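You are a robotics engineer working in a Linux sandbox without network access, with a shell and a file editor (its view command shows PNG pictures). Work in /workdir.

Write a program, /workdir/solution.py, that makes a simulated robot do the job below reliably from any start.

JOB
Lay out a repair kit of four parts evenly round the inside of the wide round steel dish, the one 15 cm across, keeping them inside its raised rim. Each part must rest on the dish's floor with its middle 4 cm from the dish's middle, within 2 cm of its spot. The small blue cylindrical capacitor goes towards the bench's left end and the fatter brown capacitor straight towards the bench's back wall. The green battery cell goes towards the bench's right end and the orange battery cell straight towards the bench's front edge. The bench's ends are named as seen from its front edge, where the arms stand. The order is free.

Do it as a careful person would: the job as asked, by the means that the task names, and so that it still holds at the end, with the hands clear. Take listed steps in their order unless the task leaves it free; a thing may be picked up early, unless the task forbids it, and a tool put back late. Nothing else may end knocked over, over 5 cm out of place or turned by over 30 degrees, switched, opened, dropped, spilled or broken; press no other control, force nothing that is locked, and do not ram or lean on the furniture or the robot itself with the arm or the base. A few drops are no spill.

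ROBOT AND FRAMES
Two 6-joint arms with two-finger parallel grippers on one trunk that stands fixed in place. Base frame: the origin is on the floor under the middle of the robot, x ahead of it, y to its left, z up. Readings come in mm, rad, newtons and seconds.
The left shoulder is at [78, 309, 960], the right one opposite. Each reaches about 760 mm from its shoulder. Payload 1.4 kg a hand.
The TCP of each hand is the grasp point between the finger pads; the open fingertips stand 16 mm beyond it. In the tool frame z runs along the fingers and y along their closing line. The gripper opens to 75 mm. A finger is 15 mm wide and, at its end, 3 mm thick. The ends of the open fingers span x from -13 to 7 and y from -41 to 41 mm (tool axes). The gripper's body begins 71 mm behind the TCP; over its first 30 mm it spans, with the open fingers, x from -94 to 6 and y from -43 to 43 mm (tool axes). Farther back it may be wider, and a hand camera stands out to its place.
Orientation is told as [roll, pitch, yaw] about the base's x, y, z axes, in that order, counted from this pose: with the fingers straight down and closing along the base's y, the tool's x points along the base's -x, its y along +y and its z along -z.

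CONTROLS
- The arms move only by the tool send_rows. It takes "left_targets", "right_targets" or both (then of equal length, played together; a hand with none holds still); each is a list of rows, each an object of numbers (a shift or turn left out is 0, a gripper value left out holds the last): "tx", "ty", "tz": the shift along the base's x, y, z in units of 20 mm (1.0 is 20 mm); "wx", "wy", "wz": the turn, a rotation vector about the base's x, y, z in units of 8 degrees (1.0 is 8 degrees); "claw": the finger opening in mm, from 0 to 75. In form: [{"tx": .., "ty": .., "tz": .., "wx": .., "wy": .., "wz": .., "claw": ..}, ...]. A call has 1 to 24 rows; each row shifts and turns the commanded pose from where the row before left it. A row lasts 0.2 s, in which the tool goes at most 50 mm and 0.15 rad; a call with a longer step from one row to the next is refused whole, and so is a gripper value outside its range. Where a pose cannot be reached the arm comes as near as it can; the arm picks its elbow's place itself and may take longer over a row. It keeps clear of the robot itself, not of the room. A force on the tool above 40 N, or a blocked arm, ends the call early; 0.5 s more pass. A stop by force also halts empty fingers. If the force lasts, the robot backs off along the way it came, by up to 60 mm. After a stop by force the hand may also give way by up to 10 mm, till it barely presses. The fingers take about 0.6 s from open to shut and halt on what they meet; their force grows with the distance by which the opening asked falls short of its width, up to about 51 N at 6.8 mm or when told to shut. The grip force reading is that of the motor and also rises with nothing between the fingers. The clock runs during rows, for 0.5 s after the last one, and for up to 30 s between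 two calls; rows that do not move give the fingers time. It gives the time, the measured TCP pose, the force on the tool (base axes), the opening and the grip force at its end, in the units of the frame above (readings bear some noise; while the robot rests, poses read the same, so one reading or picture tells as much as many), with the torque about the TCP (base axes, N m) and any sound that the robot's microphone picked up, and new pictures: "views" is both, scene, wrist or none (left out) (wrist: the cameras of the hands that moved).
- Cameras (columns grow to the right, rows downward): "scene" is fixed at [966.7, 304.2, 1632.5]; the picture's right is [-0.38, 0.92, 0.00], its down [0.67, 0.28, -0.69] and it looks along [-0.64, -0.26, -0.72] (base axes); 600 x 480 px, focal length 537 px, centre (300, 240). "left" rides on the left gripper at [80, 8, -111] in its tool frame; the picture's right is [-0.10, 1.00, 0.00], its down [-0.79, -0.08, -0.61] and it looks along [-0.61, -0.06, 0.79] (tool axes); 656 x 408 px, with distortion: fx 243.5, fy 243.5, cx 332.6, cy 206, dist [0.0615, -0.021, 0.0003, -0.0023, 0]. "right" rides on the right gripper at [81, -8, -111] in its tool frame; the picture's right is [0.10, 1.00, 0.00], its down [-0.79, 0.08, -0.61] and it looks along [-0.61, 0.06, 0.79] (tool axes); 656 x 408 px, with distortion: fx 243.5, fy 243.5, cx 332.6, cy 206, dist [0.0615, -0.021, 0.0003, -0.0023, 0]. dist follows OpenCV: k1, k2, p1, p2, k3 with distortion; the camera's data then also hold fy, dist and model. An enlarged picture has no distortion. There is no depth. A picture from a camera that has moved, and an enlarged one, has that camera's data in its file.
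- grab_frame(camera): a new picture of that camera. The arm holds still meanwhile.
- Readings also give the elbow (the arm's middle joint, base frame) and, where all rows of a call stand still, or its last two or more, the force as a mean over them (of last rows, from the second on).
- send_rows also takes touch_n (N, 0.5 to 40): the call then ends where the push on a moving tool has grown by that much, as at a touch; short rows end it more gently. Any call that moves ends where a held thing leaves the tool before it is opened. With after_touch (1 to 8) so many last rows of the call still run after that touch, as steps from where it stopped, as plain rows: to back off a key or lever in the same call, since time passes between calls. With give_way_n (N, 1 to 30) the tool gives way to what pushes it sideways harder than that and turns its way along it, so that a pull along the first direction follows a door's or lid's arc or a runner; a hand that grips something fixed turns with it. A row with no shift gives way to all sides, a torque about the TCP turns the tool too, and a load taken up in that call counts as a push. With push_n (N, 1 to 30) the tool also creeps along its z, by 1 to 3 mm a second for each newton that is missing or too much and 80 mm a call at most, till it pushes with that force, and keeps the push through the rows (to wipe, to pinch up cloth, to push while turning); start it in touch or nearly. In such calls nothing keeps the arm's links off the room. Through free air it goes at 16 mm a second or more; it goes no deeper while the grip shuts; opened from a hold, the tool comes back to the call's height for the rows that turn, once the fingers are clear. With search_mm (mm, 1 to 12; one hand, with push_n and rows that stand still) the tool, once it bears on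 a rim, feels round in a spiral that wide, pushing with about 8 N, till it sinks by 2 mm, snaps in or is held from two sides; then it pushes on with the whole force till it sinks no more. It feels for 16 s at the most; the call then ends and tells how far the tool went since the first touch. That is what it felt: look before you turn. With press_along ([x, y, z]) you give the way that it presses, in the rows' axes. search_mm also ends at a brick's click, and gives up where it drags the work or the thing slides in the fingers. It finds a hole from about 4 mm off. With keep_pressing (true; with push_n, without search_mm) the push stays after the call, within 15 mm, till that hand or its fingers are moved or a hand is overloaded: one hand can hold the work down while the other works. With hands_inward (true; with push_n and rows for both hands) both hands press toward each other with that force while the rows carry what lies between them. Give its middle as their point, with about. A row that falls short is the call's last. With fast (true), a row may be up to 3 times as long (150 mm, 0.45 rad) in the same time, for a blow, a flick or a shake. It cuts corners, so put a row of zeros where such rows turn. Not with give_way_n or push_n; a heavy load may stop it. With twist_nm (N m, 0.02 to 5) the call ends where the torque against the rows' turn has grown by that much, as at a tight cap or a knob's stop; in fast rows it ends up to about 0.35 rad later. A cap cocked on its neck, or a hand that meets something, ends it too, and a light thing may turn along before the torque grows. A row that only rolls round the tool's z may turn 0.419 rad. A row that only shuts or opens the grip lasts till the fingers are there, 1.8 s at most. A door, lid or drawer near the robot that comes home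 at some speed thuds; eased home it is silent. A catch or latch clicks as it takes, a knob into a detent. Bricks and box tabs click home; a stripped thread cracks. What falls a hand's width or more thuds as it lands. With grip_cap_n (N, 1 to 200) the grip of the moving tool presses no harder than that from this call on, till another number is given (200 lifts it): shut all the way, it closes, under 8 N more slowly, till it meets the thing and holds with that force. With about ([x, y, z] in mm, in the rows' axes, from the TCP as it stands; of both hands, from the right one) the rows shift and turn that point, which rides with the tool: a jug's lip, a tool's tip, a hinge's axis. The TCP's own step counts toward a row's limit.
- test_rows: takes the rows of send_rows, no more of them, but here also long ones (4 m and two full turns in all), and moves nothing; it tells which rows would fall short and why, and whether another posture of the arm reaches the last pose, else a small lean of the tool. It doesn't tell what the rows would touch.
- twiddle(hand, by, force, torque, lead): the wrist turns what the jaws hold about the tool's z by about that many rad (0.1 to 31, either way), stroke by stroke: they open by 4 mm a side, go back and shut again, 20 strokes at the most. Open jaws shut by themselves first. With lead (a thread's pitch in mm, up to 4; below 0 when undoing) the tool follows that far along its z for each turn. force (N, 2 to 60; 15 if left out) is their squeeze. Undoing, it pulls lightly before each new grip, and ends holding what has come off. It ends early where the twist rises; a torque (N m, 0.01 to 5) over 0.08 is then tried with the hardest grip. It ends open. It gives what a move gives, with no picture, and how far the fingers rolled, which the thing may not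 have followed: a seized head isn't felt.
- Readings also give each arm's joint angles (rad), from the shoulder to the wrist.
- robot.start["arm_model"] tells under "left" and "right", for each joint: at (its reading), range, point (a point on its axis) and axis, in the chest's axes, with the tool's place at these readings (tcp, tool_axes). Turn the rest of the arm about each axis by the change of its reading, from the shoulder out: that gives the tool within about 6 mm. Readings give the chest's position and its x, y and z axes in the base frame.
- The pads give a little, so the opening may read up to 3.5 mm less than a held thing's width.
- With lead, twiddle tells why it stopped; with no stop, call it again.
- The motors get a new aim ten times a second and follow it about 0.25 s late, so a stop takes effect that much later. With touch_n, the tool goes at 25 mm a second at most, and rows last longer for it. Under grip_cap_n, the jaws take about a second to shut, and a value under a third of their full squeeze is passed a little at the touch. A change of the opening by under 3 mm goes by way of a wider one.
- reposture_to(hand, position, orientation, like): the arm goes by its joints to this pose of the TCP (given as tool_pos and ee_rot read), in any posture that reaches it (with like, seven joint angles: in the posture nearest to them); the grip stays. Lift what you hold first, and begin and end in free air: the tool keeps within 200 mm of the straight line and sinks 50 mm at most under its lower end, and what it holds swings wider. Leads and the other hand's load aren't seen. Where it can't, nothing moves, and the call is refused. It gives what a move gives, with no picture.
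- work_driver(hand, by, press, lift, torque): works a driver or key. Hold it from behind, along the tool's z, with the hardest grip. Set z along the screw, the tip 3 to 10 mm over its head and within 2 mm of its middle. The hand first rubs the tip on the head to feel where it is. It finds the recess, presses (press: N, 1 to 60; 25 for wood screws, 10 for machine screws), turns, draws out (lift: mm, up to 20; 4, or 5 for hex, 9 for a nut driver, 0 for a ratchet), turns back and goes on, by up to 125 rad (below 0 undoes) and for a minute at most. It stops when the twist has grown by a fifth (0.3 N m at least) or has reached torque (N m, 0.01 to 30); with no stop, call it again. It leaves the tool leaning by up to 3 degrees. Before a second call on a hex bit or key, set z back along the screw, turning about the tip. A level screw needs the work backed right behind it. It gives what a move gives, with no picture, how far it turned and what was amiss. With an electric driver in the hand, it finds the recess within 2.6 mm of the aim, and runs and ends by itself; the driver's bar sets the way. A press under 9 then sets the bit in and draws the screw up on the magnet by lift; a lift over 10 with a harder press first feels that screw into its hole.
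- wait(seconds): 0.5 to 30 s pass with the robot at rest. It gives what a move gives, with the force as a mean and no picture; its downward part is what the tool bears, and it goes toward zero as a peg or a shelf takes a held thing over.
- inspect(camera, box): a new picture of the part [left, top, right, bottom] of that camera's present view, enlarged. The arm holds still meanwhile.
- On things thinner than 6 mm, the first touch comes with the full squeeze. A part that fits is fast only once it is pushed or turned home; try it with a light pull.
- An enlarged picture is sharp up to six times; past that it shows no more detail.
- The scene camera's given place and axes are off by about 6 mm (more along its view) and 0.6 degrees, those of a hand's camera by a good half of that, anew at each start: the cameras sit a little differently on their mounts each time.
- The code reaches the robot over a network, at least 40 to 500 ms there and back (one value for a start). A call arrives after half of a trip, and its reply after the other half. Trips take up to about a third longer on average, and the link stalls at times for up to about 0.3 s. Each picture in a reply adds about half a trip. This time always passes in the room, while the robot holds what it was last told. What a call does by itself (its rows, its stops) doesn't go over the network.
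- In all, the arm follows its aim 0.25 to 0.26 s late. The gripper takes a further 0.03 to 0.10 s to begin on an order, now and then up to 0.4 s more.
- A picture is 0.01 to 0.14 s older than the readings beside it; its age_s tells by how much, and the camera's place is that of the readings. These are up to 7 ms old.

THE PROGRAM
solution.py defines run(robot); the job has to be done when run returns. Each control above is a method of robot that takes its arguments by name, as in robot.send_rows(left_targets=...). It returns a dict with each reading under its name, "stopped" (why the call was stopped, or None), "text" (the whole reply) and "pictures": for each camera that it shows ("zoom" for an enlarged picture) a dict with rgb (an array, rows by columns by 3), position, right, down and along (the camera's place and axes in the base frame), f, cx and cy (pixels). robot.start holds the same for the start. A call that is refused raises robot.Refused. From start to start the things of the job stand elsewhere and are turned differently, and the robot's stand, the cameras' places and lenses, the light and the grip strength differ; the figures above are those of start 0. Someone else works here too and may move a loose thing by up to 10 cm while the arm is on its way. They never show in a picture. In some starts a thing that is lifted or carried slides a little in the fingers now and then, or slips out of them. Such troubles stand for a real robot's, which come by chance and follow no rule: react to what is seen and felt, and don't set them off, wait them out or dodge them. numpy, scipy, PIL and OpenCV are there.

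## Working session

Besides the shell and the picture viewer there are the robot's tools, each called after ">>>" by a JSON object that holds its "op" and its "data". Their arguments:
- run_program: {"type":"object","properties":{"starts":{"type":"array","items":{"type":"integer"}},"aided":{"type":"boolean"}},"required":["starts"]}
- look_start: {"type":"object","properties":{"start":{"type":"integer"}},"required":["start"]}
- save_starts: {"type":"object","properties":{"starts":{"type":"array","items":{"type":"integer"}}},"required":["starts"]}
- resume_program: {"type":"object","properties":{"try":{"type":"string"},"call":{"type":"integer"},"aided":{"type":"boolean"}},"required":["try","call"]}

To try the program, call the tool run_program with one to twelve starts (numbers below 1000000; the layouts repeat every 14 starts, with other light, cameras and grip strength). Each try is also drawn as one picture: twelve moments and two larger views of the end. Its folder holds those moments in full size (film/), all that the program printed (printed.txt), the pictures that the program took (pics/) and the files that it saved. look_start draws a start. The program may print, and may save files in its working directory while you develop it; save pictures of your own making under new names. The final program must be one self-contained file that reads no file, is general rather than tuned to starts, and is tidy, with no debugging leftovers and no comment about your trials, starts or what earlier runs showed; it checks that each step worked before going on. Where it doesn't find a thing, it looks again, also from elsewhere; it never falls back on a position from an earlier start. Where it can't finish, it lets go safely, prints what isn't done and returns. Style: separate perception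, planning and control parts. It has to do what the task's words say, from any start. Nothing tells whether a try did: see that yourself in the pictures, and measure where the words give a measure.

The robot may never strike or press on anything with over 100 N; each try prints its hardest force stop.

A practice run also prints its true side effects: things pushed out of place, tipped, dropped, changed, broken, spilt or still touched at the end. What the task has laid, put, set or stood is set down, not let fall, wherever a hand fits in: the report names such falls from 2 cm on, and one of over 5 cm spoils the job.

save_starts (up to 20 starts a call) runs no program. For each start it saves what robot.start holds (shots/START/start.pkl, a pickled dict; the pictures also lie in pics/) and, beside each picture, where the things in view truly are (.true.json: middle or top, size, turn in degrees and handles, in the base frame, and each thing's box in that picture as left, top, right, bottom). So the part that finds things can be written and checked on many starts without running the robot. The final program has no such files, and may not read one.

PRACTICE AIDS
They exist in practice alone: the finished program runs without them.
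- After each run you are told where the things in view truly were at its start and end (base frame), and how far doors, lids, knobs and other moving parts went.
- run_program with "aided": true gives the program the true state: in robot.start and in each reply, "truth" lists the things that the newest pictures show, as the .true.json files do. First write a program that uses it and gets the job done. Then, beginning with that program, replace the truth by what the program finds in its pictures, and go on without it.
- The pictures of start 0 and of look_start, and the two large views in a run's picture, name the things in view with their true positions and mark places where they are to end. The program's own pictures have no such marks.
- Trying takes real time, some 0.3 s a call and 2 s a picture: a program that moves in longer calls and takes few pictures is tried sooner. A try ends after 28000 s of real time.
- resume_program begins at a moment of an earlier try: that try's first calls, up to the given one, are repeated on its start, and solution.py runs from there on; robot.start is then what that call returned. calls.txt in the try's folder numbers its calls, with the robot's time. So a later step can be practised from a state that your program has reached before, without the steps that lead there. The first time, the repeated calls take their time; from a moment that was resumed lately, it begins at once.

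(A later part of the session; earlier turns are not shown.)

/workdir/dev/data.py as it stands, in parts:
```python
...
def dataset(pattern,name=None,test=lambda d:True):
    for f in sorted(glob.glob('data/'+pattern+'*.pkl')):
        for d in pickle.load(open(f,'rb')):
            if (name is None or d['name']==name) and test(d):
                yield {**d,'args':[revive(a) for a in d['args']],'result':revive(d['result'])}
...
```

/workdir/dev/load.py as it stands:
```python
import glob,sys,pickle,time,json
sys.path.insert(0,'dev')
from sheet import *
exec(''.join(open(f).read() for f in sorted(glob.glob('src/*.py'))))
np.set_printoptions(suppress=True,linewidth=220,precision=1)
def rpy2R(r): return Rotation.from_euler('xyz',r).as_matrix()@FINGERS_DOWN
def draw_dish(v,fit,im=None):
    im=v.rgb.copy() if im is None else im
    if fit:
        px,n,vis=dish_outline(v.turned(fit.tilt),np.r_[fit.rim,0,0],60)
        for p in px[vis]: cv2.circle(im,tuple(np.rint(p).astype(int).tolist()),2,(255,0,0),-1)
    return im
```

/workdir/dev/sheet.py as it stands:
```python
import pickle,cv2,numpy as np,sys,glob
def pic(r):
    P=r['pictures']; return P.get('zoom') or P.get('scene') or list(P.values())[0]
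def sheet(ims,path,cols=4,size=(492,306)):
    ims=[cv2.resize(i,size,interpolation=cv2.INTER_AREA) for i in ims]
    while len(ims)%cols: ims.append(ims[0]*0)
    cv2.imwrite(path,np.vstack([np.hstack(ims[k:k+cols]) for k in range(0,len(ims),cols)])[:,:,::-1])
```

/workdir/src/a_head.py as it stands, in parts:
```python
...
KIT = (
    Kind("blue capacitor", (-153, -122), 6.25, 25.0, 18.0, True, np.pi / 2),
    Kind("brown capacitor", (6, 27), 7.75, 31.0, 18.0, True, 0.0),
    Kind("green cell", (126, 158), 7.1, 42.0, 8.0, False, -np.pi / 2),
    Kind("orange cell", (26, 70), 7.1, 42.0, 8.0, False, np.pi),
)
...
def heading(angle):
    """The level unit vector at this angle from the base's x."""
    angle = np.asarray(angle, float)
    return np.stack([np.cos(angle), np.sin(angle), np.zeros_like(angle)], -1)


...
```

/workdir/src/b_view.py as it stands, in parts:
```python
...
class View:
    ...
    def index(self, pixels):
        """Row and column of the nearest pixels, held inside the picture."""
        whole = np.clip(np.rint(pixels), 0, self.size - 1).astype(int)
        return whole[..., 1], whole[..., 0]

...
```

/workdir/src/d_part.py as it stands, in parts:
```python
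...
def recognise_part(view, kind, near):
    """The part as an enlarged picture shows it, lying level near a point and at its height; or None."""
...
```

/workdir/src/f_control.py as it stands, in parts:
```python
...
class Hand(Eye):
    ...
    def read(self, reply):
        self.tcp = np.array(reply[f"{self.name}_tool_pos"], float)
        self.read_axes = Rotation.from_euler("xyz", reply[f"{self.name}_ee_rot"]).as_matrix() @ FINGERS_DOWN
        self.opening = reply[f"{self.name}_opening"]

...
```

```bash
cd /workdir && cat src/f_control.py
```

```text
# ---------------------------------------------------------------------------
# Control
# ---------------------------------------------------------------------------

ROW_SHIFT, ROW_TURN, ROWS_PER_CALL = 20.0, np.radians(8), 24
GRIP_FORCE = 25.0
HOVER = 65.0             # how far above a part the hand takes its first look
LOOK_OPENING = 60.0
LIFT_DRIFT = 4.0         # how far the joints' play draws a hand towards its arm's foot as it starts to rise


class Trouble(Exception):
    """A step didn't work out."""


class Dropped(Trouble):
    """A part left the fingers before they opened."""

    def __init__(self, kind):
        super().__init__(f"the {kind.name} slipped out of the fingers")
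        self.kind = kind


def eased(count):
    """The shares of a way at the end of each of so many rows, with a gentle start and stop."""
    return (1 - np.cos(np.linspace(0, np.pi, count + 1)[1:])) / 2


class Eye:
    """A camera, and what can be found with it."""

    def __init__(self, robot, name):
        self.robot, self.name = robot, name
        self.frame = View(robot.start["pictures"][name])

    def view(self, picture):
        return View(picture)

    def look(self):
        return self.view(self.robot.grab_frame(camera=self.name)["pictures"][self.name])

    def zoom(self, point, width):
        """An enlarged picture about this many mm wide round a point."""
        frame = self.frame
        half = frame.size / 2 * np.clip(width * frame.f / max(frame.depth(point), 1.0) / frame.size[0], 0.1, 0.9)
        middle = np.clip(frame.project(point), half, frame.size - half)
        box = np.r_[middle - half, middle + half].astype(int).tolist()
        return self.view(self.robot.inspect(camera=self.name, box=box)["pictures"]["zoom"])

    def check_part(self, kind, place):
        """The part if a close look shows it at about this place, or None."""
        return recognise_part(self.zoom(place, 130.0), kind, place)

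    def find_part(self, view, kind, rim, near, radius, expected=()):
        """Looks closely where a part is expected and at its likeliest sightings in a wide picture; or None."""
        fits = []
        for place in [*expected, *sightings(view, kind, rim, near, radius)[:4]]:
            fits += filter(None, [self.check_part(kind, place)])
            if fits and fits[-1].match > 1.35:
                break
        return max(fits, key=lambda part: part.match, default=None)


class Hand(Eye):
    """One arm with its gripper and camera. Its places are in the terms of its own readings."""

    def __init__(self, robot, side):
        super().__init__(robot, side)
        self.reach = Reach(robot.start, side)
        self.tilt = np.eye(3)              # turns the orientation that is read into the true one, about the base's axes
        self.twist = np.eye(3)             # the like about the tool's z
        self.levelled = -UP                # the tool's z when the tilt was measured
        self.camera_shift = np.zeros(3)    # from the camera's given place to its true one, tool frame
        self.offset = np.zeros(3)          # from the scene camera's places to this arm's
        self.bench_error = 0.0             # how much higher than that the fingers have felt the bench
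        self.calibrated = False
        self.held = None
        self.read(robot.start)
        self.mount = np.vstack([self.frame.origin - self.tcp, self.frame.axes]) @ self.read_axes
        self.aim, self.aim_axes = self.tcp, self.read_axes    # the commanded pose, which the soft joints trail

    def read(self, reply):
        self.tcp = np.array(reply[f"{self.name}_tool_pos"], float)
        self.read_axes = Rotation.from_euler("xyz", reply[f"{self.name}_ee_rot"]).as_matrix() @ FINGERS_DOWN
        self.opening = reply[f"{self.name}_opening"]

    @property
    def axes(self):
        return self.tilt @ self.read_axes @ self.twist

    def as_read(self, axes):
        return self.tilt.T @ axes @ self.twist.T

    def lowest(self):
        """The height of the lower fingertip."""
        return np.min(self.tcp[2] + finger_edges(self.opening, [0.0]) @ self.axes[2])

    def margin(self, tcp, axes):
        return self.reach.margin(tcp, self.as_read(axes))

    def view(self, picture):
        """The picture with what is known of the camera's errors put right, and the gripper masked."""
        view = View(picture)
        view.origin, view.pivot = view.origin + self.read_axes @ self.camera_shift, self.tcp
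        view = view.turned(turn_between(self.read_axes, self.axes))
        for side, outer in zip((-1, 1), finger_edges(self.opening, [0, 78])):
            inner = outer * [1, 0, 1] + [0, side * self.opening / 2, 0]
            view.hide(self.tcp + np.vstack([outer, inner]).reshape(-1, 3) @ self.axes.T)
        view.hide(self.tcp + grid([-94, 10], [-65, 65], [-100, -62]) @ self.axes.T)
        return view

    def look(self):
        """A picture taken once the hand hangs still: a joint can sink through its play unseen by the readings."""
        view = super().look()
        for _ in range(4):
            self.read(self.robot.wait(seconds=1.0))
            earlier, view = view, super().look()
            if stands_still(earlier, view):
                break
        return view

    def zoom(self, point, width):
        camera = self.mount @ self.axes.T
        self.frame.origin, self.frame.axes = self.tcp + camera[0], camera[1:]
        return super().zoom(point, width)

    def calibrate_camera(self):
        """Finds the camera's true place by the open fingers; tells whether they stood out clearly."""
        view = self.zoom(self.tcp + self.axes @ (TIP - 8 * UP), 110.0)
        shift, support = find_camera_shift(view, self.tcp, self.axes, self.opening)
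        if support > 0.7:
            self.camera_shift = self.camera_shift + shift
        return support > 0.7

    def calibrate_twist(self, angle):
        """Takes in half of a measured turn of the hand about the vertical; the hand stays level."""
        roll = 0.5 * angle / self.axes[2, 2]
        self.twist = self.twist @ turn(roll * UP)
        self.tilt = turn(-roll * self.levelled * [1, 1, 0]) @ self.tilt

    def find_dish(self, guess):
        """The middle of the dish's rim, or None. The dish stands level, which also gives the hand's true tilt."""
        view = self.look()
        if self.held:
            spine = self.tcp + self.held.spine(2)[0] @ self.axes.T
            view.hide((spine[:, None] + grid([-8, 8], [-8, 8], [-8, 8])).reshape(-1, 3))
        height = 16.0 if self.calibrated else 32.0
        for spread, tilt_spread in ((25.0, np.radians(8.1)), (130.0, np.radians(4.1))):
            fit = find_dish(view, guess, (spread, spread, height), tilt_spread)
            if fit and fit.support > 0.66:
                self.tilt, self.levelled = turn(fit.tilt) @ self.tilt, self.axes[:, 2]
                return fit.rim
        return None

    def send(self, path, opening=None, still=0, **options):
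        """Leads the aim through poses, each a row's time after the last or as soon as a row's limits allow."""
        rows = []
        for aim, axes in path:
            shift, swing = aim - self.aim, turn_between(self.aim_axes, axes)
            count = int(max(np.linalg.norm(shift) / 45, np.linalg.norm(swing) / 0.145)) + 1
            values = np.r_[shift / ROW_SHIFT, swing / ROW_TURN] / count
            rows += [dict(zip(("tx", "ty", "tz", "wx", "wy", "wz"), values.tolist())) for _ in range(count)]
            self.aim, self.aim_axes = aim, axes
        rows += [{"tx": 0.0} for _ in range(still)]
        if opening is not None:
            rows[0]["claw"] = float(opening)
        for first in range(0, len(rows), ROWS_PER_CALL):
            reply = self.robot.send_rows(**{f"{self.name}_targets": rows[first:first + ROWS_PER_CALL]}, **options)
            self.read(reply)
            lost = self.held and self.opening < 2 * self.held.kind.radius - 6
            if reply["stopped"] or lost and first + ROWS_PER_CALL < len(rows):
                self.aim, self.aim_axes = self.tcp, self.read_axes
            if lost:
                kind, self.held = self.held.kind, None
                raise Dropped(kind)
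            if reply["stopped"]:
                raise Trouble(f"the {self.name} arm was stopped ({reply['stopped']})")

    def within_reach(self, tcp, axes):
        """The nearest place towards the arm's foot at which the hand can have this orientation."""
        places = tcp + np.outer(np.arange(0, 200, 4), heading(self.reach.bearing(tcp)))
        margins = self.margin(places, np.repeat(axes[None], len(places), 0))
        return places[np.argmax(np.minimum(margins, 4.0))]

    def travel(self, tcp, axes, opening=None, pace=35.0):
        """Goes smoothly through free air, turning the way round that the wrist allows."""
        sag = np.clip(self.aim[2] - self.tcp[2], 0.0, 20.0)
        ends, poses = np.array([self.aim, tcp + UP * sag]), np.array([self.tilt @ self.aim_axes @ self.twist, axes])
        bearings = np.arctan2(poses[:, 1, 1], poses[:, 0, 1]) + np.pi / 2
        rolls = wrap(bearings - [self.reach.bearing(end) for end in ends])
        first, last = turn(-np.outer(bearings, UP)) @ poses
        swing = turn_between(first, last)
        angle = abs(rolls[1] - rolls[0]) + np.linalg.norm(swing)
        count = int(1.4 * max(np.linalg.norm(ends[1] - ends[0]) / pace, angle / 0.14)) + 2
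        path = []
        for share in eased(count):
            place = ends[0] + share * (ends[1] - ends[0])
            bearing = self.reach.bearing(place) + rolls[0] + share * (rolls[1] - rolls[0])
            pose = turn(bearing * UP) @ turn(share * swing) @ first
            path.append((self.within_reach(place, pose), self.as_read(pose)))
        self.send(path, opening)

    def overlook(self, point, swing=0.0, height=90.0):
        """Goes to where the camera has a free view of a point from above."""
        bearing = self.reach.bearing(point) + swing
        self.travel(point + UP * height + 30 * heading(bearing), hand_axes(bearing, 0.0, np.radians(20)), LOOK_OPENING)

    def hover(self, grasp):
        """Goes over a grasp, drawn back so that the part is well inside the camera's picture."""
        self.travel(grasp.above(HOVER) + 15 * unit(grasp.axes[:, 0] * [1, 1, 0]), grasp.axes, grasp.opening)

    def park(self, far=False):
        """Takes the hand up and to its own side, out of the scene camera's way."""
        outward = np.sign(self.reach.foot[1]) * np.radians(85 if far else 40)
        place = self.reach.foot * [1, 1, 0] + 215 * heading(outward) + UP * (BENCH_Z + 165)
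        if np.linalg.norm(place - self.tcp) > 25:
            self.travel(place, hand_axes(outward + np.pi, 0.0, np.radians(10)))

    def nudge(self, shift, swing=np.zeros(3), opening=None, pace=8.0):
        """Moves the aim a short way, slowly enough for the arm not to overshoot."""
        count = int(max(np.linalg.norm(shift) / pace, np.linalg.norm(swing) / 0.04)) + 2
        self.send([(self.aim + share * shift, turn(share * swing) @ self.aim_axes) for share in eased(count)], opening)

    def lift_off(self):
        """Draws the fingers straight out from among the things on the floor."""
        start = Pose(self.tcp, self.axes)
        drift = LIFT_DRIFT * heading(self.reach.bearing(self.tcp))
        for _ in range(3):
            height, aside = self.off_line(start)
            if height > 13:
                return
            self.nudge(start.above(20 - height) - start.tcp + 0.5 * aside - drift)
            drift = 0.0

    def rise(self, height):
        """Draws the hand back in its fingers' plane until it has risen to this height."""
        for _ in range(4):
            if self.tcp[2] > height - 3:
                return
            place = Pose(self.aim, self.axes).above(height + 3 - self.tcp[2])
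            self.nudge(self.within_reach(place, self.axes) - self.aim, pace=12.0)

    def off_line(self, pose):
        """The hand's height over a pose, and the level way from it to the pose's approach."""
        height = self.tcp[2] - pose.tcp[2]
        return height, pose.above(height) - self.tcp

    def lower(self, pose, opening=None):
        """Turns to a pose and sinks to where its straight approach begins."""
        height, aside = self.off_line(pose)
        sink = pose.above(min(APPROACH, height)) - pose.above(height)
        self.nudge(aside + sink, turn_between(self.axes, pose.axes), opening)

    def touch_down(self, pose, leeway):
        """Sinks along a pose's approach, keeping within leeway to either side, until the hand stops following.

        Returns how far above the pose that is, and how far the aim is beyond it.
        """
        pressed, delays = 0.0, 0
        for _ in range(30):
            height, aside = self.off_line(pose)
            if pressed >= (7.5 if height < 8 else 14.0) or height < -14:
                break
            steer = 0.6 * aside * (height > 8 and np.linalg.norm(aside) > 2)
            if 12 < height < 24 and abs(aside @ self.axes[:, 1]) > leeway and delays < 5:
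                delays += 1
                self.nudge(steer)
                continue
            step = np.clip(height - 13, 3.0, 7.0)
            self.nudge(pose.above(-step) - pose.tcp + steer)
            sunk = max(height - self.off_line(pose)[0], 0.0)
            pressed = pressed + step - sunk if sunk < 0.35 * step else 0.0
        return self.off_line(pose)[0], pressed

    def grip(self, held):
        """Shuts the fingers on a part and checks that they stopped at its width."""
        self.send([], 0.0, still=4, grip_cap_n=GRIP_FORCE)
        if not -4.5 < self.opening - 2 * held.kind.radius < 0.4:
            trouble = Trouble(f"the fingers shut to {self.opening:.1f} mm, which isn't the {held.kind.name}'s width")
            self.release(max(self.opening, 2 * held.kind.radius))
            raise trouble
        self.held = held

    def release(self, width):
        """Opens just wide enough to free a thing of this width, a little at a time."""
        self.held = None
        for play in (RELEASE_PLAY / 3, RELEASE_PLAY):
            self.send([], min(width + play, 75.0), still=2)

    def lay(self, pose, highest):
        """Sets the held part down at a pose and returns it as it lies; it must touch below this height over it."""
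        kind = self.held.kind
        self.lower(pose)
        pose = pose.turned_to(self.axes)
        height, pressed = self.touch_down(pose, 3.0)
        self.nudge(pose.above(pressed) - pose.tcp)
        if not -14 < height < highest:
            raise Trouble(f"the {kind.name} came to rest {height:.0f} mm off the height where it was to lie")
        self.release(2 * kind.radius)
        self.lift_off()
        return pose.part()
```

```bash
cd /workdir && cat src/g_job.py; cat dev/hook.py dev/build.sh
```

```text
class Job:
    """Survey, choose a part, move it, and survey again until all four lie on their spots."""

    ROUNDS = 22
    GOOD_ENOUGH = 13.5    # the most that a part may be seen to miss its spot by

    def __init__(self, robot):
        self.robot = robot
        self.scene = Eye(robot, "scene")
        self.hands = [Hand(robot, "left"), Hand(robot, "right")]
        self.layout = None       # in the scene camera's terms
        self.front = np.inf      # the least x at which the bench has been seen to bear something
        self.dish_checks = 2     # how often a hand's camera has looked into the dish since anything happened there
        self.fallen = set()      # parts that have fallen and are to be set down properly wherever they lie
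        self.attempts = Counter()
        self.taken_from = None   # the pose at which the held part was picked up

    def run(self):
        for _ in range(self.ROUNDS):
            try:
                self.survey()
                if not self.waiting() and self.dish_checks < 2:
                    self.inspect_dish(self.nearer_hand())
                    self.survey()
                if not self.waiting():
                    print("All four parts lie on their spots.")
                    return
                self.next_step()
            except (Trouble, self.robot.Refused) as trouble:
                print(f"Trying anew: {trouble}.")
                self.recover(trouble)
        self.give_up()

    def waiting(self):
        return [kind for kind in KIT
                if self.layout is None or kind in self.fallen or self.layout.miss(kind) > self.GOOD_ENOUGH]

    def nearer_hand(self):
        return min(self.hands, key=lambda hand: np.linalg.norm(hand.reach.foot - self.layout.rim))

    def other_hand(self, hand):
        return self.hands[hand is self.hands[0]]

    def clear_height(self, hand):
        """A height of the TCP at which the fingers and what they hold pass over the dish."""
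        rim = self.layout.rim[2] + hand.offset[2] if self.layout else BENCH_Z + RIM_HEIGHT
        return rim + CARRY_OVER_RIM + TIP[2] + 4

    # Looking

    def park(self, far=False):
        for hand in self.hands:
            hand.park(far)

    def survey(self):
        """Brings the layout up to date: the bench from the scene camera, the dish's inside from a hand's."""
        self.park()
        view = self.scene.look()
        rim = self.scene_dish(view)
        if rim is None:
            self.park(far=True)
            view = self.scene.look()
            rim = self.scene_dish(view)
        self.move_dish(self.search_dish() if rim is None else rim)
        laid = self.layout.laid()
        for kind in KIT:
            if kind not in laid:
                self.note_from_scene(view, kind)
        if not self.dish_checks:
            self.inspect_dish(self.nearer_hand())
            self.park()
            view = self.scene.look()
            for kind in laid.keys() - self.layout.parts.keys():
                self.note_from_scene(view, kind)

    def scene_dish(self, view):
        """The middle of the dish's rim as the scene camera shows it, or None."""
        middle = np.array([np.mean(WORK_X), np.mean(WORK_Y), BENCH_Z + RIM_HEIGHT])
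        searches = [(self.layout.rim, (15.0, 15.0, 10.0))] if self.layout else []
        for guess, spread in searches + [(middle, (np.ptp(WORK_X) / 2, np.ptp(WORK_Y) / 2, BENCH_Z_SPREAD))]:
            fit = find_dish(view, guess, spread, 0.0)
            fit = fit and find_dish(self.scene.zoom(fit.rim, 230.0), fit.rim, (12.0, 12.0, 20.0), 0.0)
            if fit and fit.support > 0.66:
                return fit.rim
        return None

    def move_dish(self, rim):
        """Puts the dish at this place in the layout, with what lies in it."""
        self.layout = self.layout or Layout(rim, {})
        shift, laid = rim - self.layout.rim, self.layout.laid()
        if laid and np.linalg.norm(shift[:2]) > 6:
            self.dish_checks = 0
        self.layout = Layout(rim, {**self.layout.parts, **{kind: part.shifted(shift) for kind, part in laid.items()}})
        self.front = min(self.front, rim[0] - SPOT_RADIUS)

    def note_from_scene(self, view, kind):
        part = self.scene.find_part(view, kind, self.layout.rim, self.layout.rim, 900.0)
        if part:
            self.layout.parts[kind] = part
            self.front = min(self.front, part.centre[0])

    def vantages(self):
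        """Takes each hand over its half of the bench, yielding it and the point that it looks at."""
        for hand in self.hands:
            for x, y in ((490.0, 70.0), (490.0, 260.0), (490.0, 450.0)):
                point = np.array([x, y * np.sign(hand.reach.foot[1]), BENCH_Z])
                hand.overlook(point, height=150.0)
                yield hand, point
            hand.park()

    def search_dish(self):
        for hand, point in self.vantages():
            rim = hand.find_dish(point + UP * RIM_HEIGHT)
            if rim is not None:
                self.park()
                return rim - hand.offset
        raise Trouble("no camera finds the dish")

    def search_parts(self, kinds):
        """Looks for parts from elsewhere: with the arms farther aside, and then with the hands' cameras."""
        self.park(far=True)
        view = self.scene.look()
        for kind in kinds:
            self.note_from_scene(view, kind)
        if self.layout.parts.keys() & kinds:
            return
        for hand, point in self.vantages():
            view = hand.look()
            for kind in kinds:
                part = hand.find_part(view, kind, self.layout.rim + hand.offset, point, 260.0)
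                if part:
                    self.layout.parts[kind] = part.shifted(-hand.offset)
                    return
        self.dish_checks = 0
        raise Trouble("no camera finds the " + " or the ".join(kind.name for kind in kinds))

    def dish_views(self, hand):
        """Looks at the dish with a hand's camera from one side after another, yielding where it is seen."""
        for swing in (0.0, 0.6, -0.6):
            hand.overlook(self.layout.rim + hand.offset, swing)
            sharp = hand.calibrated or hand.calibrate_camera()
            rim = hand.find_dish(self.layout.rim + hand.offset)
            if rim is None:
                continue
            shift = rim - hand.offset - self.layout.rim
            if np.linalg.norm(shift[:2]) > 30:
                self.move_dish(self.layout.rim + shift * [1, 1, 0])
            hand.offset, hand.calibrated = rim - self.layout.rim, hand.calibrated or sharp or swing < 0
            yield rim

    def calibrate(self, hand):
        """Measures a hand's tilt and offset on the dish, and its camera's place on its fingers."""
        if not any(hand.calibrated for _ in self.dish_views(hand)):
            raise Trouble(f"the {hand.name} hand's camera doesn't find the dish")

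    def inspect_dish(self, hand):
        """Finds what lies in the dish with a hand's camera. What should be there and isn't seen is forgotten."""
        found, looked = {}, False
        for rim in self.dish_views(hand):
            view, looked = hand.look(), True
            expected = self.layout.shifted(hand.offset).laid()
            for kind in KIT:
                if kind in found or kind in self.layout.parts and kind not in expected:
                    continue
                last = expected.get(kind)
                part = hand.find_part(view, kind, rim, rim, RIM_INNER_RADIUS, [last.centre] if last else [])
                if part and last and last.tail_sure and part.lies_like(last, 20.0, 0.6):
                    part = part.facing_like(last)
                if part:
                    found[kind] = part.shifted(-hand.offset)
            if found.keys() >= expected.keys():
                break
        if not looked:
            raise Trouble(f"the {hand.name} hand's camera doesn't find the dish")
        for kind in self.layout.laid():
            del self.layout.parts[kind]
        self.layout.parts.update(found)
        self.dish_checks += 1

    # Moving parts

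    def next_step(self):
        """Moves the part that is easiest to move; cells roll at a jolt, so they go last. Else it looks for a part."""
        options = []
        for hand in self.hands:
            layout = self.layout.shifted(hand.offset)
            for kind in layout.parts.keys() & self.waiting():
                plan = plan_transfer(hand, layout, layout.parts[kind])
                if plan:
                    options.append((plan.cost + 20 * (not kind.leads) + 8 * self.attempts[hand, kind], hand, kind))
        unseen = [kind for kind in self.waiting() if kind not in self.layout.parts]
        if options:
            _, hand, kind = min(options, key=lambda option: option[0])
            self.attempts[hand, kind] += 1
            self.transfer(hand, kind)
        elif unseen:
            self.search_parts(unseen)
        else:
            self.dish_checks = 0
            raise Trouble("no hand can get at the " + " or the ".join(kind.name for kind in self.waiting()))

    def transfer(self, hand, kind):
        if not hand.calibrated:
            self.calibrate(hand)
        plan = self.approach(hand, kind)
        self.pick(hand, plan.grasp)
        if plan.direct:
            self.place(hand)
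            self.inspect_dish(hand)
        else:
            self.set_aside(hand)

    def approach(self, hand, kind):
        """Hovers over the part until the hand's camera shows it where the plan has it; returns the plan."""
        inside = kind in self.layout.laid()
        layout = self.layout.shifted(hand.offset + UP * hand.bench_error * (not inside))
        del self.layout.parts[kind]
        if inside:
            self.dish_checks = 0
        for attempt in range(4):
            plan = plan_transfer(hand, layout, layout.parts[kind])
            if not plan:
                raise Trouble(f"the {hand.name} hand has no way to take the {kind.name}")
            hand.hover(plan.grasp)
            if inside:
                layout = self.find_dish_again(hand, layout)
            part = layout.parts[kind]
            seen = hand.find_part(hand.look(), kind, layout.rim, part.centre, 160.0, [part.centre])
            if seen and not attempt and not inside and seen.lies_like(part, 25.0, 0.22):
                hand.calibrate_twist(-seen.turn_from(part.axis))
                seen = hand.check_part(kind, seen.centre)
            if not seen:
                raise Trouble(f"the {hand.name} hand's camera doesn't find the {kind.name}")
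            if seen.lies_like(part, 25.0, 0.3):
                seen = seen if seen.tail_sure and not part.tail_sure else seen.facing_like(part)
                # On the bench so small a difference is the arm's own error, which holds for the neighbours too.
                layout = layout.shifted((seen.centre - part.centre) * (not inside))
                grasp = plan_grasp(hand, layout, seen, plan.side * np.sign(seen.axis @ part.axis), plan.lean)
                if grasp.cost < plan.grasp.cost + 6:
                    return replace(plan, grasp=grasp)
            layout.parts[kind] = seen
        raise Trouble(f"the {kind.name} isn't twice in the same place")

    def find_dish_again(self, hand, layout):
        """The layout shifted to where the hand's camera now shows the dish."""
        rim = hand.find_dish(layout.rim)
        if rim is None:
            raise Trouble(f"the {hand.name} hand's camera doesn't find the dish")
        return layout.shifted(rim - layout.rim)

    def line_up(self, hand, grasp):
        """Brings the open fingers just over the part; returns the grasp as a close look corrects it."""
        kind = grasp.held.kind
        for _ in range(3):
            hand.lower(grasp, grasp.opening)
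            planned = grasp.part()
            seen = hand.check_part(kind, planned.centre)
            if not seen or not seen.lies_like(planned, 18.0, 0.3):
                raise Trouble(f"the {kind.name} isn't under the fingers any more")
            grasp = grasp.aimed_at(seen)
            aside = hand.off_line(grasp)[1]
            if np.linalg.norm(aside) < 8 and np.linalg.norm(turn_between(hand.axes, grasp.axes)) < 0.07:
                break
        return grasp.turned_to(hand.axes)

    def pick(self, hand, grasp):
        """Feels for the floor on both sides of the part, and grips it once it is seen between the fingertips."""
        kind, first = grasp.held.kind, grasp.part().centre
        for _ in range(3):
            grasp = self.line_up(hand, grasp)
            planned, sight = grasp.part(), hand.frame.origin - grasp.part().centre
            room = grasp.opening / 2 - kind.radius - abs(grasp.held.centre[1])
            hand.touch_down(grasp, max(0.5 * room, 1.5))
            height = hand.lowest() + kind.radius - planned.centre[2]
            if not -14 < height < 8:
                raise Trouble(f"the fingers came to rest {height:.0f} mm off the height of the {kind.name}")
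            # The part lies where the camera's line of sight met the floor that the fingers have now felt.
            expected = planned.shifted(sight * height / sight[2])
            seen = hand.check_part(kind, expected.centre)
            grasp = grasp.aimed_at(seen if seen and seen.lies_like(expected, 14.0, 0.3) else expected)
            along = (grasp.tcp - hand.tcp) @ planned.axis
            if abs(along) < 6.5:
                break
            hand.lift_off()
        else:
            raise Trouble(f"the fingers don't come down beside the {kind.name}")
        hand.grip(grasp.gripped(along))
        if not in_dish(first, self.layout.rim + hand.offset):
            hand.bench_error += grasp.part().centre[2] - first[2]
        self.fallen.discard(kind)
        self.taken_from = replace(grasp, tcp=hand.tcp, held=hand.held)
        hand.lift_off()

    def place(self, hand):
        kind, carry = hand.held.kind, FLOOR_DEPTH + CARRY_OVER_RIM
        layout = self.layout.shifted(hand.offset)
        placing = plan_placing(hand, layout, hand.held)
        hand.rise(self.clear_height(hand))
        self.dish_checks = 0
        for _ in range(4):
            if not np.isfinite(placing.cost):
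                raise Trouble(f"the {hand.name} hand has no way to lay the {kind.name} on its spot")
            hand.travel(placing.above(carry), placing.axes, pace=25.0)
            layout = self.find_dish_again(hand, layout)
            placing = plan_placing(hand, layout, hand.held, hand.axes)
            if (np.isfinite(placing.cost) and np.linalg.norm(hand.off_line(placing)[1]) < 14
                    and np.linalg.norm(turn_between(hand.axes, placing.axes)) < 0.2):
                break
        else:
            raise Trouble(f"the {hand.name} hand doesn't get over the {kind.name}'s spot")
        self.layout.parts[kind] = hand.lay(placing, 9.0).shifted(self.layout.rim - layout.rim)
        if np.linalg.norm(layout.rim - hand.offset - self.layout.rim) > 30:
            self.move_dish(layout.rim - hand.offset)
        hand.rise(self.clear_height(hand) + 10)

    def set_aside(self, hand, highest=9.0):
        """Lays the held part on a bare place of the bench."""
        kind, bench = hand.held.kind, self.layout.rim[2] - RIM_HEIGHT
        hand.rise(self.clear_height(hand))
        places = grid(self.front + np.arange(30, 200, 25), np.arange(-400, 401, 25), [bench])
        offset = hand.offset + UP * hand.bench_error
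        places, layout = bare_places(self.scene.look(), places, 45.0) + offset, self.layout.shifted(offset)
        pose = len(places) and plan_setting_aside(hand, self.other_hand(hand), layout, hand.held, places)
        if not pose or not np.isfinite(pose.cost):
            pose = self.taken_from
        hand.travel(pose.above(RIM_HEIGHT + CARRY_OVER_RIM), pose.axes, pace=25.0)
        self.layout.parts[kind] = hand.lay(pose, highest).shifted(-offset)
        hand.rise(self.clear_height(hand))

    # When things go wrong

    def recover(self, trouble):
        """Leaves both hands empty and clear of things."""
        for highest in (9.0, 9.0, np.inf, np.inf):
            if isinstance(trouble, Dropped):
                self.fallen.add(trouble.kind)
                self.dish_checks = 0
            try:
                for hand in self.hands:
                    if hand.held:
                        self.set_aside(hand, highest)
                    if hand.tcp[2] < self.clear_height(hand) - 25:
                        hand.lift_off()
                    hand.rise(self.clear_height(hand))
                return
            except (Trouble, self.robot.Refused) as further:
                trouble = further

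    def give_up(self):
        try:
            self.survey()
        except (Trouble, self.robot.Refused) as trouble:
            print(f"The last look failed: {trouble}.")
        for kind in self.waiting():
            miss = self.layout.miss(kind) if self.layout else np.inf
            print(f"Not done: the {kind.name}", f"lies {miss:.0f} mm from its spot." if miss < np.inf else "isn't found.")


def run(robot):
    Job(robot).run()


# ---- development hooks ----
import pickle as _pickle, traceback as _tb, time as _time
np.set_printoptions(suppress=True, linewidth=220, precision=1)
_LOG, _OUT, _T = [], [], [0.0]
def _note(*a): _OUT.append('%d t%.0f ' % (len(_LOG), _T[0]) + ' '.join(str(x) for x in a))
def _pack(r):
    r = dict(r); r['pictures'] = {k: {**p, 'rgb': cv2.imencode('.png', np.ascontiguousarray(p['rgb']))[1]} for k, p in (r.get('pictures') or {}).items()}
    return r
class _Rec:
    def __init__(s, robot):
        s._r = robot; s.start = robot.start; s.Refused = robot.Refused
    def __getattr__(s, name):
        def call(**kw):
            r = getattr(s._r, name)(**kw); _LOG.append((name, kw, _pack(r))); _T[0] = r.get('time_s', _T[0])
            if r.get('stopped'): _note('STOPPED', r['stopped'])
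            for line in r['text'].splitlines():
                if 'sound' in line or 'heard' in line or 'short' in line: _note('TEXT', line[:200])
            return r
        return call
def _fmt(x):
    if isinstance(x, Part): return '<%s %s ax%s m%.2f %d>' % (x.kind.name[:3], x.centre, np.round(x.axis, 2).tolist(), x.match, x.tail_sure)
    if isinstance(x, DishFit): return '<dish %s tilt%s s%.2f>' % (x.rim, np.degrees(x.tilt), x.support)
    if isinstance(x, Pose): return '<pose %s %s o%.0f c%.1f>' % (x.tcp, _ang(x.axes), x.opening, x.cost)
    if isinstance(x, Transfer): return '<side %d lean %.0f %s %s>' % (x.side, np.degrees(x.lean), x.direct, _fmt(x.grasp))
    if isinstance(x, (float, np.floating)): return '%.2f' % x
    if isinstance(x, tuple): return ' '.join(map(_fmt, x))
    return str(x)
def _ang(R):
    z, x, y = Rotation.from_matrix(R @ np.diag([1., -1, -1])).as_euler('ZXY', degrees=True); return np.array([z, x, y]).round()
def _trace(owner, name, extra=None):
    f = owner[name] if isinstance(owner, dict) else getattr(owner, name)
    def g(*a, **k):
        r = f(*a, **k); _note(name, _fmt(r) if r is not None else '', extra(*a) if extra else ''); return r
    if isinstance(owner, dict): owner[name] = g
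    else: setattr(owner, name, g)
_hs = lambda h, *a: '| %s %s %s o%.1f' % (h.name, h.tcp, _ang(h.axes), h.opening)
for _n in ('find_dish', 'recognise_part', 'find_camera_shift'): _trace(globals(), _n)
for _n in ('travel', 'rise', 'lift_off', 'calibrate_twist', 'lower', 'touch_down', 'grip', 'release'): _trace(Hand, _n, _hs)
_trace(Job, 'approach')
for _n in ('survey', 'inspect_dish'): _trace(Job, _n, lambda j, *a: j.layout and ' '.join('%s %.0f' % (k.name[:3], j.layout.miss(k)) for k in KIT))
_trace(Job, 'recover', lambda j, t: 'TROUBLE %s' % t)
_run = run
def run(robot):
    t0 = _time.process_time()
    try: _run(_Rec(robot))
    except Exception: _note(_tb.format_exc()); print(_tb.format_exc()[-400:])
    print('calls', len(_LOG), 'time', _T[0], 'cpu %.0f' % (_time.process_time() - t0))
    open('notes.txt', 'w').write('\n'.join(_OUT) + '\n')
    _pickle.dump((_pack(robot.start), _LOG), open('log.pkl', 'wb'))
#!/bin/bash
cd /workdir
if [ "$1" = final ]; then cat src/*.py > solution.py; else cat src/*.py dev/hook.py > solution.py; fi
python -c "import ast;ast.parse(open('solution.py').read())" && wc -l solution.py
```

```bash
cd /workdir && ls dev runs shots | head -150; cat dev/res.py; cat dev/an27.py dev/an28.py
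```

```text
dev:
a.png
an1.py
an10.py
an11.py
an12.py
an13.py
an14.py
an15.py
an16.py
an17.py
an18.py
an19.py
an2.py
an20.py
an21.py
an22.py
an23.py
an24.py
an25.py
an26.py
an27.py
an28.py
an29.py
an3.py
an4.py
an5.py
an6.py
an7.py
an8.py
an9.py
b.png
build.sh
data.py
dv.py
e1.py
e2.py
e3.py
e4.py
fr.py
fr2.py
hook.py
kin.py
lg.py
lib0.py
load.py
ls.py
m_scene0.png
m_scene1.png
m_scene2.png
mont.py
p0.py
pl1.py
pl2.py
pl3.py
pv.py
reach.py
replay.py
res.py
sheet.py
src_v1
tr.py
v1.py

runs:
002_start1
003_start2
004_start1
004_start3
005_start0
005_start10
005_start4
005_start6
005_start9
006_start0
007_start0
007_start1
007_start2
008_start1
008_start7
008_start9
009_start5
009_start7
009_start8
009_start9
010_start11
010_start12
010_start13
010_start3
010_start8
010_start9

shots:
0
1
10
11
12
13
14
15
16
17
18
19
2
3
4
5
6
7
8
9
"""Summarises runs: true misses at the end (from the last truth or the report) and the notes' troubles."""
import sys,glob,re
for f in sorted(sum((glob.glob('/workdir/runs/%s*'%a) for a in sys.argv[1:]),[])):
    N=open(f+'/notes.txt').read().splitlines()
    print(f.split('/')[-1],N[-1][:90])
    for l in N:
        if re.search('TROUBLE|STOPPED|TEXT|Traceback|Error',l): print('    ',l[:170])
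    print('     touch',' '.join(l.split()[3] for l in N if ' touch_down ' in l),'| insp',' / '.join(' '.join(l.split()[4::2]) for l in N if ' inspect_dish ' in l))
exec(open('dev/data.py').read())
D=pickle.load(open('data/picks.p','rb')); part=int(sys.argv[1]); out=[]
for d in D[part::2]:
    v=View.__new__(View); v.__dict__.update(d['view']); k=KIT[d['kind']]
    t=time.time(); p=recognise_part(v,k,d['near']); t=time.time()-t
    if p is None: print('none',d['run'],d['call'],d['old']); continue
    c=p.centre+(v.origin-p.centre)*p.rise/(v.origin-p.centre)[2]; lead=tail_evidence(v,k,c,p.axis)-tail_evidence(v,k,c,-p.axis)
    out.append({**{a:b for a,b in d.items() if a!='view'},'origin':v.origin,'p':(c,p.axis,p.match,0,lead),'q':(c,p.axis,0,lead),'t':t})
pickle.dump(out,open('data/picks_%d.p'%part,'wb'))
exec(open('dev/load.py').read())
D=sum((pickle.load(open('data/picks_%d.p'%i,'rb')) for i in(0,1)),[])
print('t',np.mean([d['t'] for d in D]))
for name,lo,hi in(('hover',45,200),('appr',8,45),('touch',-20,8)):
  for k in range(4):
   for side in(1,-1):
    S=[d for d in D if lo<d['h']<=hi and d['kind']==k and np.sign((d['origin']-d['near'])@heading(np.radians(d['yaw'])))==side]
    if not S: continue
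    r=KIT[k].radius; z0=np.array([d['near'][2]-r-d['floor'] for d in S]); zp=np.array([d['p'][0][2]-r-d['floor'] for d in S]); zq=np.array([d['q'][0][2]-r-d['floor'] for d in S])
    tr=[heading(np.radians(d['yaw'])) for d in S]
    l1=np.array([np.sign(d['p'][1]@t)*d['p'][4] for d,t in zip(S,tr)]); l2=np.array([np.sign(d['q'][1]@t)*d['q'][3] for d,t in zip(S,tr)])
    old=[d['old'][1]@t>0 for d,t in zip(S,tr) if d['old']]
    print(name,KIT[k].name[:3],'%+d'%side,'n%2d'%len(S),'z0 %4.1f±%.1f'%(z0.mean(),z0.std()),'search %4.1f±%.1f'%(zp.mean(),zp.std()),'refined %4.1f±%.1f'%(zq.mean(),zq.std()),'min match %.2f (old %.2f)'%(min(d['p'][2]+d['p'][3] for d in S),min(d['old'][2] if d['old'] else 0 for d in S)),'tail wrong old %d new %d,%d sure-wrong %d,%d unsure %d'%(len(old)-sum(old),(l1<0).sum(),(l2<0).sum(),(l1<-.5).sum(),(l2<-.5).sum(),(abs(l2)<.5).sum()))
```

```bash
cd /workdir && cat dev/load.py dev/data.py; ls data | head -60; ls shots/0 shots/0/pics; head -c 1500 shots/0/pics/*scene.true.json; cat dev/replay.py; cat dev/an26.py
```

```text
import glob,sys,pickle,time,json
sys.path.insert(0,'dev')
from sheet import *
exec(''.join(open(f).read() for f in sorted(glob.glob('src/*.py'))))
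np.set_printoptions(suppress=True,linewidth=220,precision=1)
def rpy2R(r): return Rotation.from_euler('xyz',r).as_matrix()@FINGERS_DOWN
def draw_dish(v,fit,im=None):
    im=v.rgb.copy() if im is None else im
    if fit:
        px,n,vis=dish_outline(v.turned(fit.tilt),np.r_[fit.rim,0,0],60)
        for p in px[vis]: cv2.circle(im,tuple(np.rint(p).astype(int).tolist()),2,(255,0,0),-1)
    return im
exec(open('dev/load.py').read())
def revive(x):
    if isinstance(x,tuple) and x and isinstance(x[0],str):
        if x[0]=='View':
            v=View.__new__(View); v.__dict__.update(x[1]); v.rgb=cv2.imdecode(v.rgb,1); v.hidden=cv2.imdecode(v.hidden,0); return v
        if x[0]=='Kind': return KIT[x[1]]
        if x[0]=='Part': return Part(KIT[x[1]],x[2],x[3],tail_sure=x[4])
        if x[0]=='DishFit': return DishFit(*x[1:])
    return x
def dataset(pattern,name=None,test=lambda d:True):
    for f in sorted(glob.glob('data/'+pattern+'*.pkl')):
        for d in pickle.load(open(f,'rb')):
            if (name is None or d['name']==name) and test(d):
                yield {**d,'args':[revive(a) for a in d['args']],'result':revive(d['result'])}
def draw_part(v,p,im,col=(255,255,0)):
    a=np.linspace(0,2*np.pi,40); s=unit(np.cross(p.axis,UP)); u=np.cross(s,p.axis)
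    ring=p.kind.radius*(np.outer(np.cos(a),s)+np.outer(np.sin(a),u))
    E=[v.project(p.centre+e*p.axis*p.kind.sleeve/2+ring) for e in(-1,1)]
    cv2.polylines(im,[cv2.convexHull(np.rint(np.vstack(E)).astype('i4'))],True,col,1)
    a=np.rint(v.project(p.spine(2)[0])).astype(int).tolist(); cv2.line(im,a[0],a[1],(255,0,255),1); return im
007_start0.pkl
007_start1.pkl
007_start2.pkl
008_start1.pkl
008_start7.pkl
008_start9.pkl
009_start5.pkl
009_start7.pkl
009_start8.pkl
009_start9.pkl
010_start11.pkl
010_start12.pkl
010_start13.pkl
010_start3.pkl
010_start8.pkl
010_start9.pkl
picks.p
picks_0.p
picks_1.p
place_008_start1.p
place_008_start7.p
place_008_start9.p
place_009_start5.p
place_009_start7.p
place_009_start8.p
place_009_start9.p
shots/0:
pics
start.pkl

shots/0/pics:
000_left.json
000_left.png
000_left.true.json
000_right.json
000_right.png
000_right.true.json
000_scene.json
000_scene.png
000_scene.true.json
{"time_s": 0.0, "things": [{"name": "capacitor", "centre": [480.0, 373.0, 856.0], "size": [43.0, 12.0, 12.0], "yaw": -90.0, "tilt": 0, "foot_top_z": [850.0, 862.0], "box": [440, 373, 467, 386]}, {"name": "steel parts dish", "centre": [469.0, -108.0, 871.0], "size": [150.0, 146.0, 42.0], "yaw": -90.0, "tilt": 0, "foot_top_z": [850.0, 892.0], "box": [149, 240, 233, 309]}, {"name": "capacitor", "centre": [517.0, 297.0, 858.0], "size": [49.0, 15.0, 15.0], "yaw": -90.0, "tilt": 0, "foot_top_z": [850.0, 865.0], "box": [385, 374, 417, 390]}, {"name": "battery cell", "centre": [481.0, -326.0, 857.0], "size": [50.0, 14.0, 14.0], "yaw": -90.0, "tilt": 0, "foot_top_z": [850.0, 864.0], "box": [80, 246, 106, 260]}, {"name": "battery cell", "centre": [545.0, -325.0, 857.0], "size": [50.0, 14.0, 14.0], "yaw": -90.0, "tilt": 0, "foot_top_z": [850.0, 864.0], "box": [59, 269, 85, 284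]}, {"name": "windowed chip", "centre": [653.0, 478.0, 859.0], "size": [37.0, 15.0, 7.0], "yaw": -92.0, "tilt": 0, "foot_top_z": [855.0, 862.0]}, {"name": "spare memory chip", "centre": [652.0, 535.0, 858.0], "size": [20.0, 8.0, 7.0], "yaw": -95.0, "tilt": 0, "foot_top_z": [855.0, 862.0]}, {"name": "blue wiping cloth", "centre": [474.0, 778.0, 851.0], "corners": [[556.0, 705.0, 851.0], [544.0, 862.0, 851.0], [387.0, 853.0, 851.0], [399.0, 696.0, 851.0]], "top_z": 853.0}, {"name": "tester socket lever", "centre": [685.0, 389.0, 901.0], "moves": "turns", "axis": [0.0, -1.0, 0.0], "pivot": [685.0, 389.0, 883.0], "now""""Replays a run's own solution.py on its logged replies and dumps the views given to the perception functions."""
import sys,pickle,glob,cv2,numpy as np,types,os
def unpack(r):
    r=dict(r); r['pictures']={k:{**p,'rgb':cv2.imdecode(p['rgb'],1)} for k,p in r['pictures'].items()}; return r
def replay(folder,names):
    s,L=pickle.load(open(folder+'/log.pkl','rb'))
    src=open(folder+'/solution.py').read().split('# ---- development hooks')[0]
    m=types.ModuleType('sol'); sys.modules['sol']=m; exec(src,m.__dict__)
    class R:
        start=unpack(s); i=0
        class Refused(Exception): pass
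        def __getattr__(self,n):
            def f(**kw):
                nm,k,r=L[R.i]; assert nm==n,(nm,n,R.i); R.i+=1; return unpack(r)
            return f
    out=[]
    def plain(x):
        if isinstance(x,m.View): d=dict(x.__dict__); d['rgb']=cv2.imencode('.png',d['rgb'])[1]; d['hidden']=cv2.imencode('.png',d['hidden'])[1]; return ('View',d)
        if isinstance(x,m.Kind): return ('Kind',m.KIT.index(x))
        if isinstance(x,m.Part): return ('Part',m.KIT.index(x.kind),x.centre,x.axis,x.tail_sure)
        if isinstance(x,m.DishFit): return ('DishFit',x.rim,x.tilt,x.support)
        return x
    for n in names:
        def mk(n,f):
            def g(*a):
                r=f(*a); nm,kw,rep=L[R.i-1]
                out.append(dict(run=os.path.basename(folder),call=R.i,name=n,camera=kw.get('camera'),args=[plain(x) for x in a],result=plain(r),truth=rep.get('truth'))); return r
            return g
        if hasattr(m,n): setattr(m,n,mk(n,getattr(m,n)))
    try: m.run(R())
    except Exception as e: print('ended',repr(e)[:100])
    return out
if __name__=='__main__':
    os.makedirs('data',exist_ok=True)
    for f in sys.argv[1:]:
        o=replay(f.rstrip('/'),('recognise_part','recognise_held_part','find_dish')); pickle.dump(o,open('data/'+os.path.basename(f.rstrip('/'))+'.pkl','wb')); print(f,len(o))
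"""Collects the hand views of bench picks with the floor that was felt afterwards."""
exec(open('dev/data.py').read())
import re
out=[]
for f in sorted(glob.glob('data/0*.pkl')):
    run=f[5:-4]
    if run<'008': continue
    N=open('runs/'+run+'/notes.txt').read().splitlines()
    T=[(int(l.split()[0]),l) for j,l in enumerate(N) if ' touch_down ' in l and (' grip ' in N[j+1]+N[j+2])]
    trav=[int(l.split()[0]) for l in N if ' travel ' in l]
    D=list(dataset(run,'recognise_part',lambda d:d['camera']!='scene'))
    for c,l in T:
        t0=max(t for t in trav if t<c); V=[d for d in D if t0<d['call']<=c+1]
        nums=[float(x) for x in re.findall(r'-?\d+\.?\d*',l.split('|')[1])]; tcp,a,o=np.array(nums[:3]),np.radians(nums[3:6]),nums[6]
        floor=(tcp+finger_edges(o,[0.]).reshape(-1,3)@hand_axes(*a).T)[:,2].min()
        for d in V:
            v,k,near=d['args']
            if d['result'] is None and not any(e['call']==d['call']+1 for e in V): continue
            h=v.pivot[2]-tcp[2]; tr=min((t for t in d['truth'] if t['name'] in('capacitor','battery cell')),key=lambda t:np.linalg.norm(np.array(t['centre'])[:2]-near[:2]))
            out.append(dict(run=run,call=d['call'],view=v.__dict__,kind=KIT.index(k),near=near,old=None if d['result'] is None else (d['result'].centre,d['result'].axis,d['result'].match),floor=floor,h=h,yaw=tr['yaw'],tz=tr['centre'][2],pick=c))
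pickle.dump(out,open('data/picks.p','wb')); print(len(out))
```

```bash
cd /workdir && cat > dev/an30.py <<'EOF'
"""Re-runs recognise_part on logged views (scene ones and in-dish ones) and compares with truth."""
exec(open('dev/data.py').read())
part=int(sys.argv[1]); out=[]
D=[d for d in list(dataset('009','recognise_part'))+list(dataset('010','recognise_part'))]
S=[]
seen=set()
for d in D:
    v,k,near=d['args']
    if d['camera']=='scene':
        key=(d['run'],k.name,tuple(np.round(near[:2]/10)))
        if key in seen: continue
        seen.add(key); S.append(d)
    else:
        dish=[t for t in d['truth'] if 'parts dish' in t['name']]
        if d['result'] is None or (dish and np.linalg.norm(np.array(dish[0]['centre'])[:2]-near[:2])<75): S.append(d)
print(len(S))
for d in S[part::2]:
    v,k,near=d['args']; t=time.time(); p=recognise_part(v,k,near); t=time.time()-t
    o=d['result']
    out.append(dict(run=d['run'],call=d['call'],cam=d['camera'],kind=KIT.index(k),near=near,t=t,truth=d['truth'],
      old=o and (o.centre,o.axis,o.tail_sure),new=p and (p.centre,p.axis,p.tail_sure,p.match,p.rise)))
pickle.dump(out,open('data/an30_%d.p'%part,'wb'))
EOF
(OMP_NUM_THREADS=1 python dev/an30.py 0 & OMP_NUM_THREADS=1 python dev/an30.py 1; wait)
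cat > dev/an31.py <<'EOF'
exec(open('dev/load.py').read())
D=sum((pickle.load(open('data/an30_%d.p'%i,'rb')) for i in(0,1)),[])
D.sort(key=lambda d:(d['cam']=='scene',d['run'],d['call']))
print('t',np.mean([d['t'] for d in D]))
for d in D:
    k=KIT[d['kind']]; L=k.sleeve+k.tail
    T=[t for t in d['truth'] if t['name'] in('capacitor','battery cell') and abs(max(t['size'])-L)<.8+ (0 if k.leads else 0) and (t['name']=='capacitor')==k.leads]
    tr=min(T,key=lambda t:np.linalg.norm(np.array(t['centre'])[:2]-d['near'][:2]),default=None)
    dist=np.linalg.norm(np.array(tr['centre'])[:2]-d['near'][:2]) if tr else 999
    o,n=d['old'],d['new']
    flag=''
    if (o is None)!=(n is None): flag='DIFF'
    elif n and (np.linalg.norm((o[0]-n[0])[:2])>5 or abs(o[1]@n[1])<np.cos(.15)): flag='MOVED'
    if n and dist>35: flag+=' FALSE'
    if n and tr and n[2] and n[1]@heading(np.radians(tr['yaw']))<0: flag+=' TAIL'
    if not n and dist<25: flag+=' MISS'
    if flag: print(d['run'],d['call'],d['cam'],k.name,'dist %.0f'%dist,flag,'old',o and (o[0],o[1].round(2).tolist(),o[2]),'new',n and (n[0],n[1].round(2).tolist(),n[2],round(n[3],2),round(n[4],1)))
for cam in(0,1):
  for k in range(4):
    S=[d['new'] for d in D if (d['cam']=='scene')==cam and d['kind']==k and d['new']]
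    print(cam,k,len(S),'match min %.2f mean %.2f'%(min(s[3] for s in S),np.mean([s[3] for s in S])),'rise %.1f±%.1f'%(np.mean([s[4] for s in S]),np.std([s[4] for s in S])),'sure',np.mean([s[2] for s in S]).round(2))
EOF
python dev/an31.py
```

```text
279
279
t 1.2304177617514005
009_start5 294 left green cell dist 13 MOVED old (array([ 453.7, -114.8,  858.7]), [-0.93, 0.35, 0.0], True) new (array([ 448.6, -112.4,  858.7]), [-0.93, 0.37, 0.0], False, 1.46, 16.0)
009_start5 295 left orange cell dist 11  TAIL old (array([401.4, -69.2, 858.7]), [0.02, -1.0, -0.0], True) new (array([401.7, -67.3, 858.7]), [0.03, -1.0, -0.0], True, 1.65, 8.4)
009_start7 98 left brown capacitor dist 23  MISS old None new None
009_start7 114 left brown capacitor dist 14  MISS old None new None
009_start8 142 right brown capacitor dist 3  MISS old None new None
009_start9 162 right brown capacitor dist 16  MISS old None new None
009_start9 163 right brown capacitor dist 11  MISS old None new None
009_start9 320 left orange cell dist 5  TAIL old (array([533.9,  76.9, 878.1]), [0.78, 0.63, 0.0], False) new (array([534.7,  77.5, 878.1]), [0.78, 0.63, 0.0], True, 1.65, -2.9)
010_start12 143 right green cell dist 18  MISS old None new None
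010_start12 157 right green cell dist 18  MISS old None new None
010_start12 176 right orange cell dist 19  MISS old None new None
010_start12 251 right brown capacitor dist 83 DIFF FALSE old None new (array([472.8,  86.3, 888.8]), [-0.42, -0.91, -0.0], False, 1.09, -15.7)
010_start12 262 right green cell dist 16  MISS old None new None
010_start9 412 left brown capacitor dist 20 DIFF old None new (array([676.5,  88. , 881.7]), [-0.36, 0.93, 0.0], True, 1.02, -4.3)
010_start9 414 left orange cell dist 20  TAIL old (array([601.5,  98.2, 880.2]), [0.78, -0.62, -0.0], True) new (array([602.1,  97.3, 880.2]), [0.79, -0.61, -0.0], True, 1.73, -7.5)
010_start9 424 left brown capacitor dist 21  MISS old None new None
010_start9 425 left brown capacitor dist 79 DIFF FALSE old None new (array([598.7, 100.5, 877.3]), [-0.8, 0.6, 0.0], True, 1.04, -15.5)
010_start9 450 left orange cell dist 13  TAIL old (array([601.7,  98.2, 879.7]), [0.78, -0.63, -0.0], True) new (array([602.4,  97.5, 879.7]), [0.79, -0.62, -0.0], True, 1.72, -7.8)
0 0 68 match min 1.19 mean 1.67 rise -5.1±4.9 sure 0.9
0 1 68 match min 1.02 mean 1.38 rise -6.2±6.8 sure 0.94
0 2 51 match min 1.33 mean 1.68 rise -3.6±4.1 sure 0.98
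0 3 35 match min 1.62 mean 1.71 rise -4.7±3.2 sure 0.71
1 0 10 match min 1.55 mean 1.61 rise -8.8±8.9 sure 1.0
1 1 11 match min 1.53 mean 1.61 rise -8.6±6.9 sure 1.0
1 2 11 match min 1.74 mean 1.80 rise -8.1±4.6 sure 1.0
1 3 11 match min 1.69 mean 1.78 rise -7.6±7.0 sure 1.0
```

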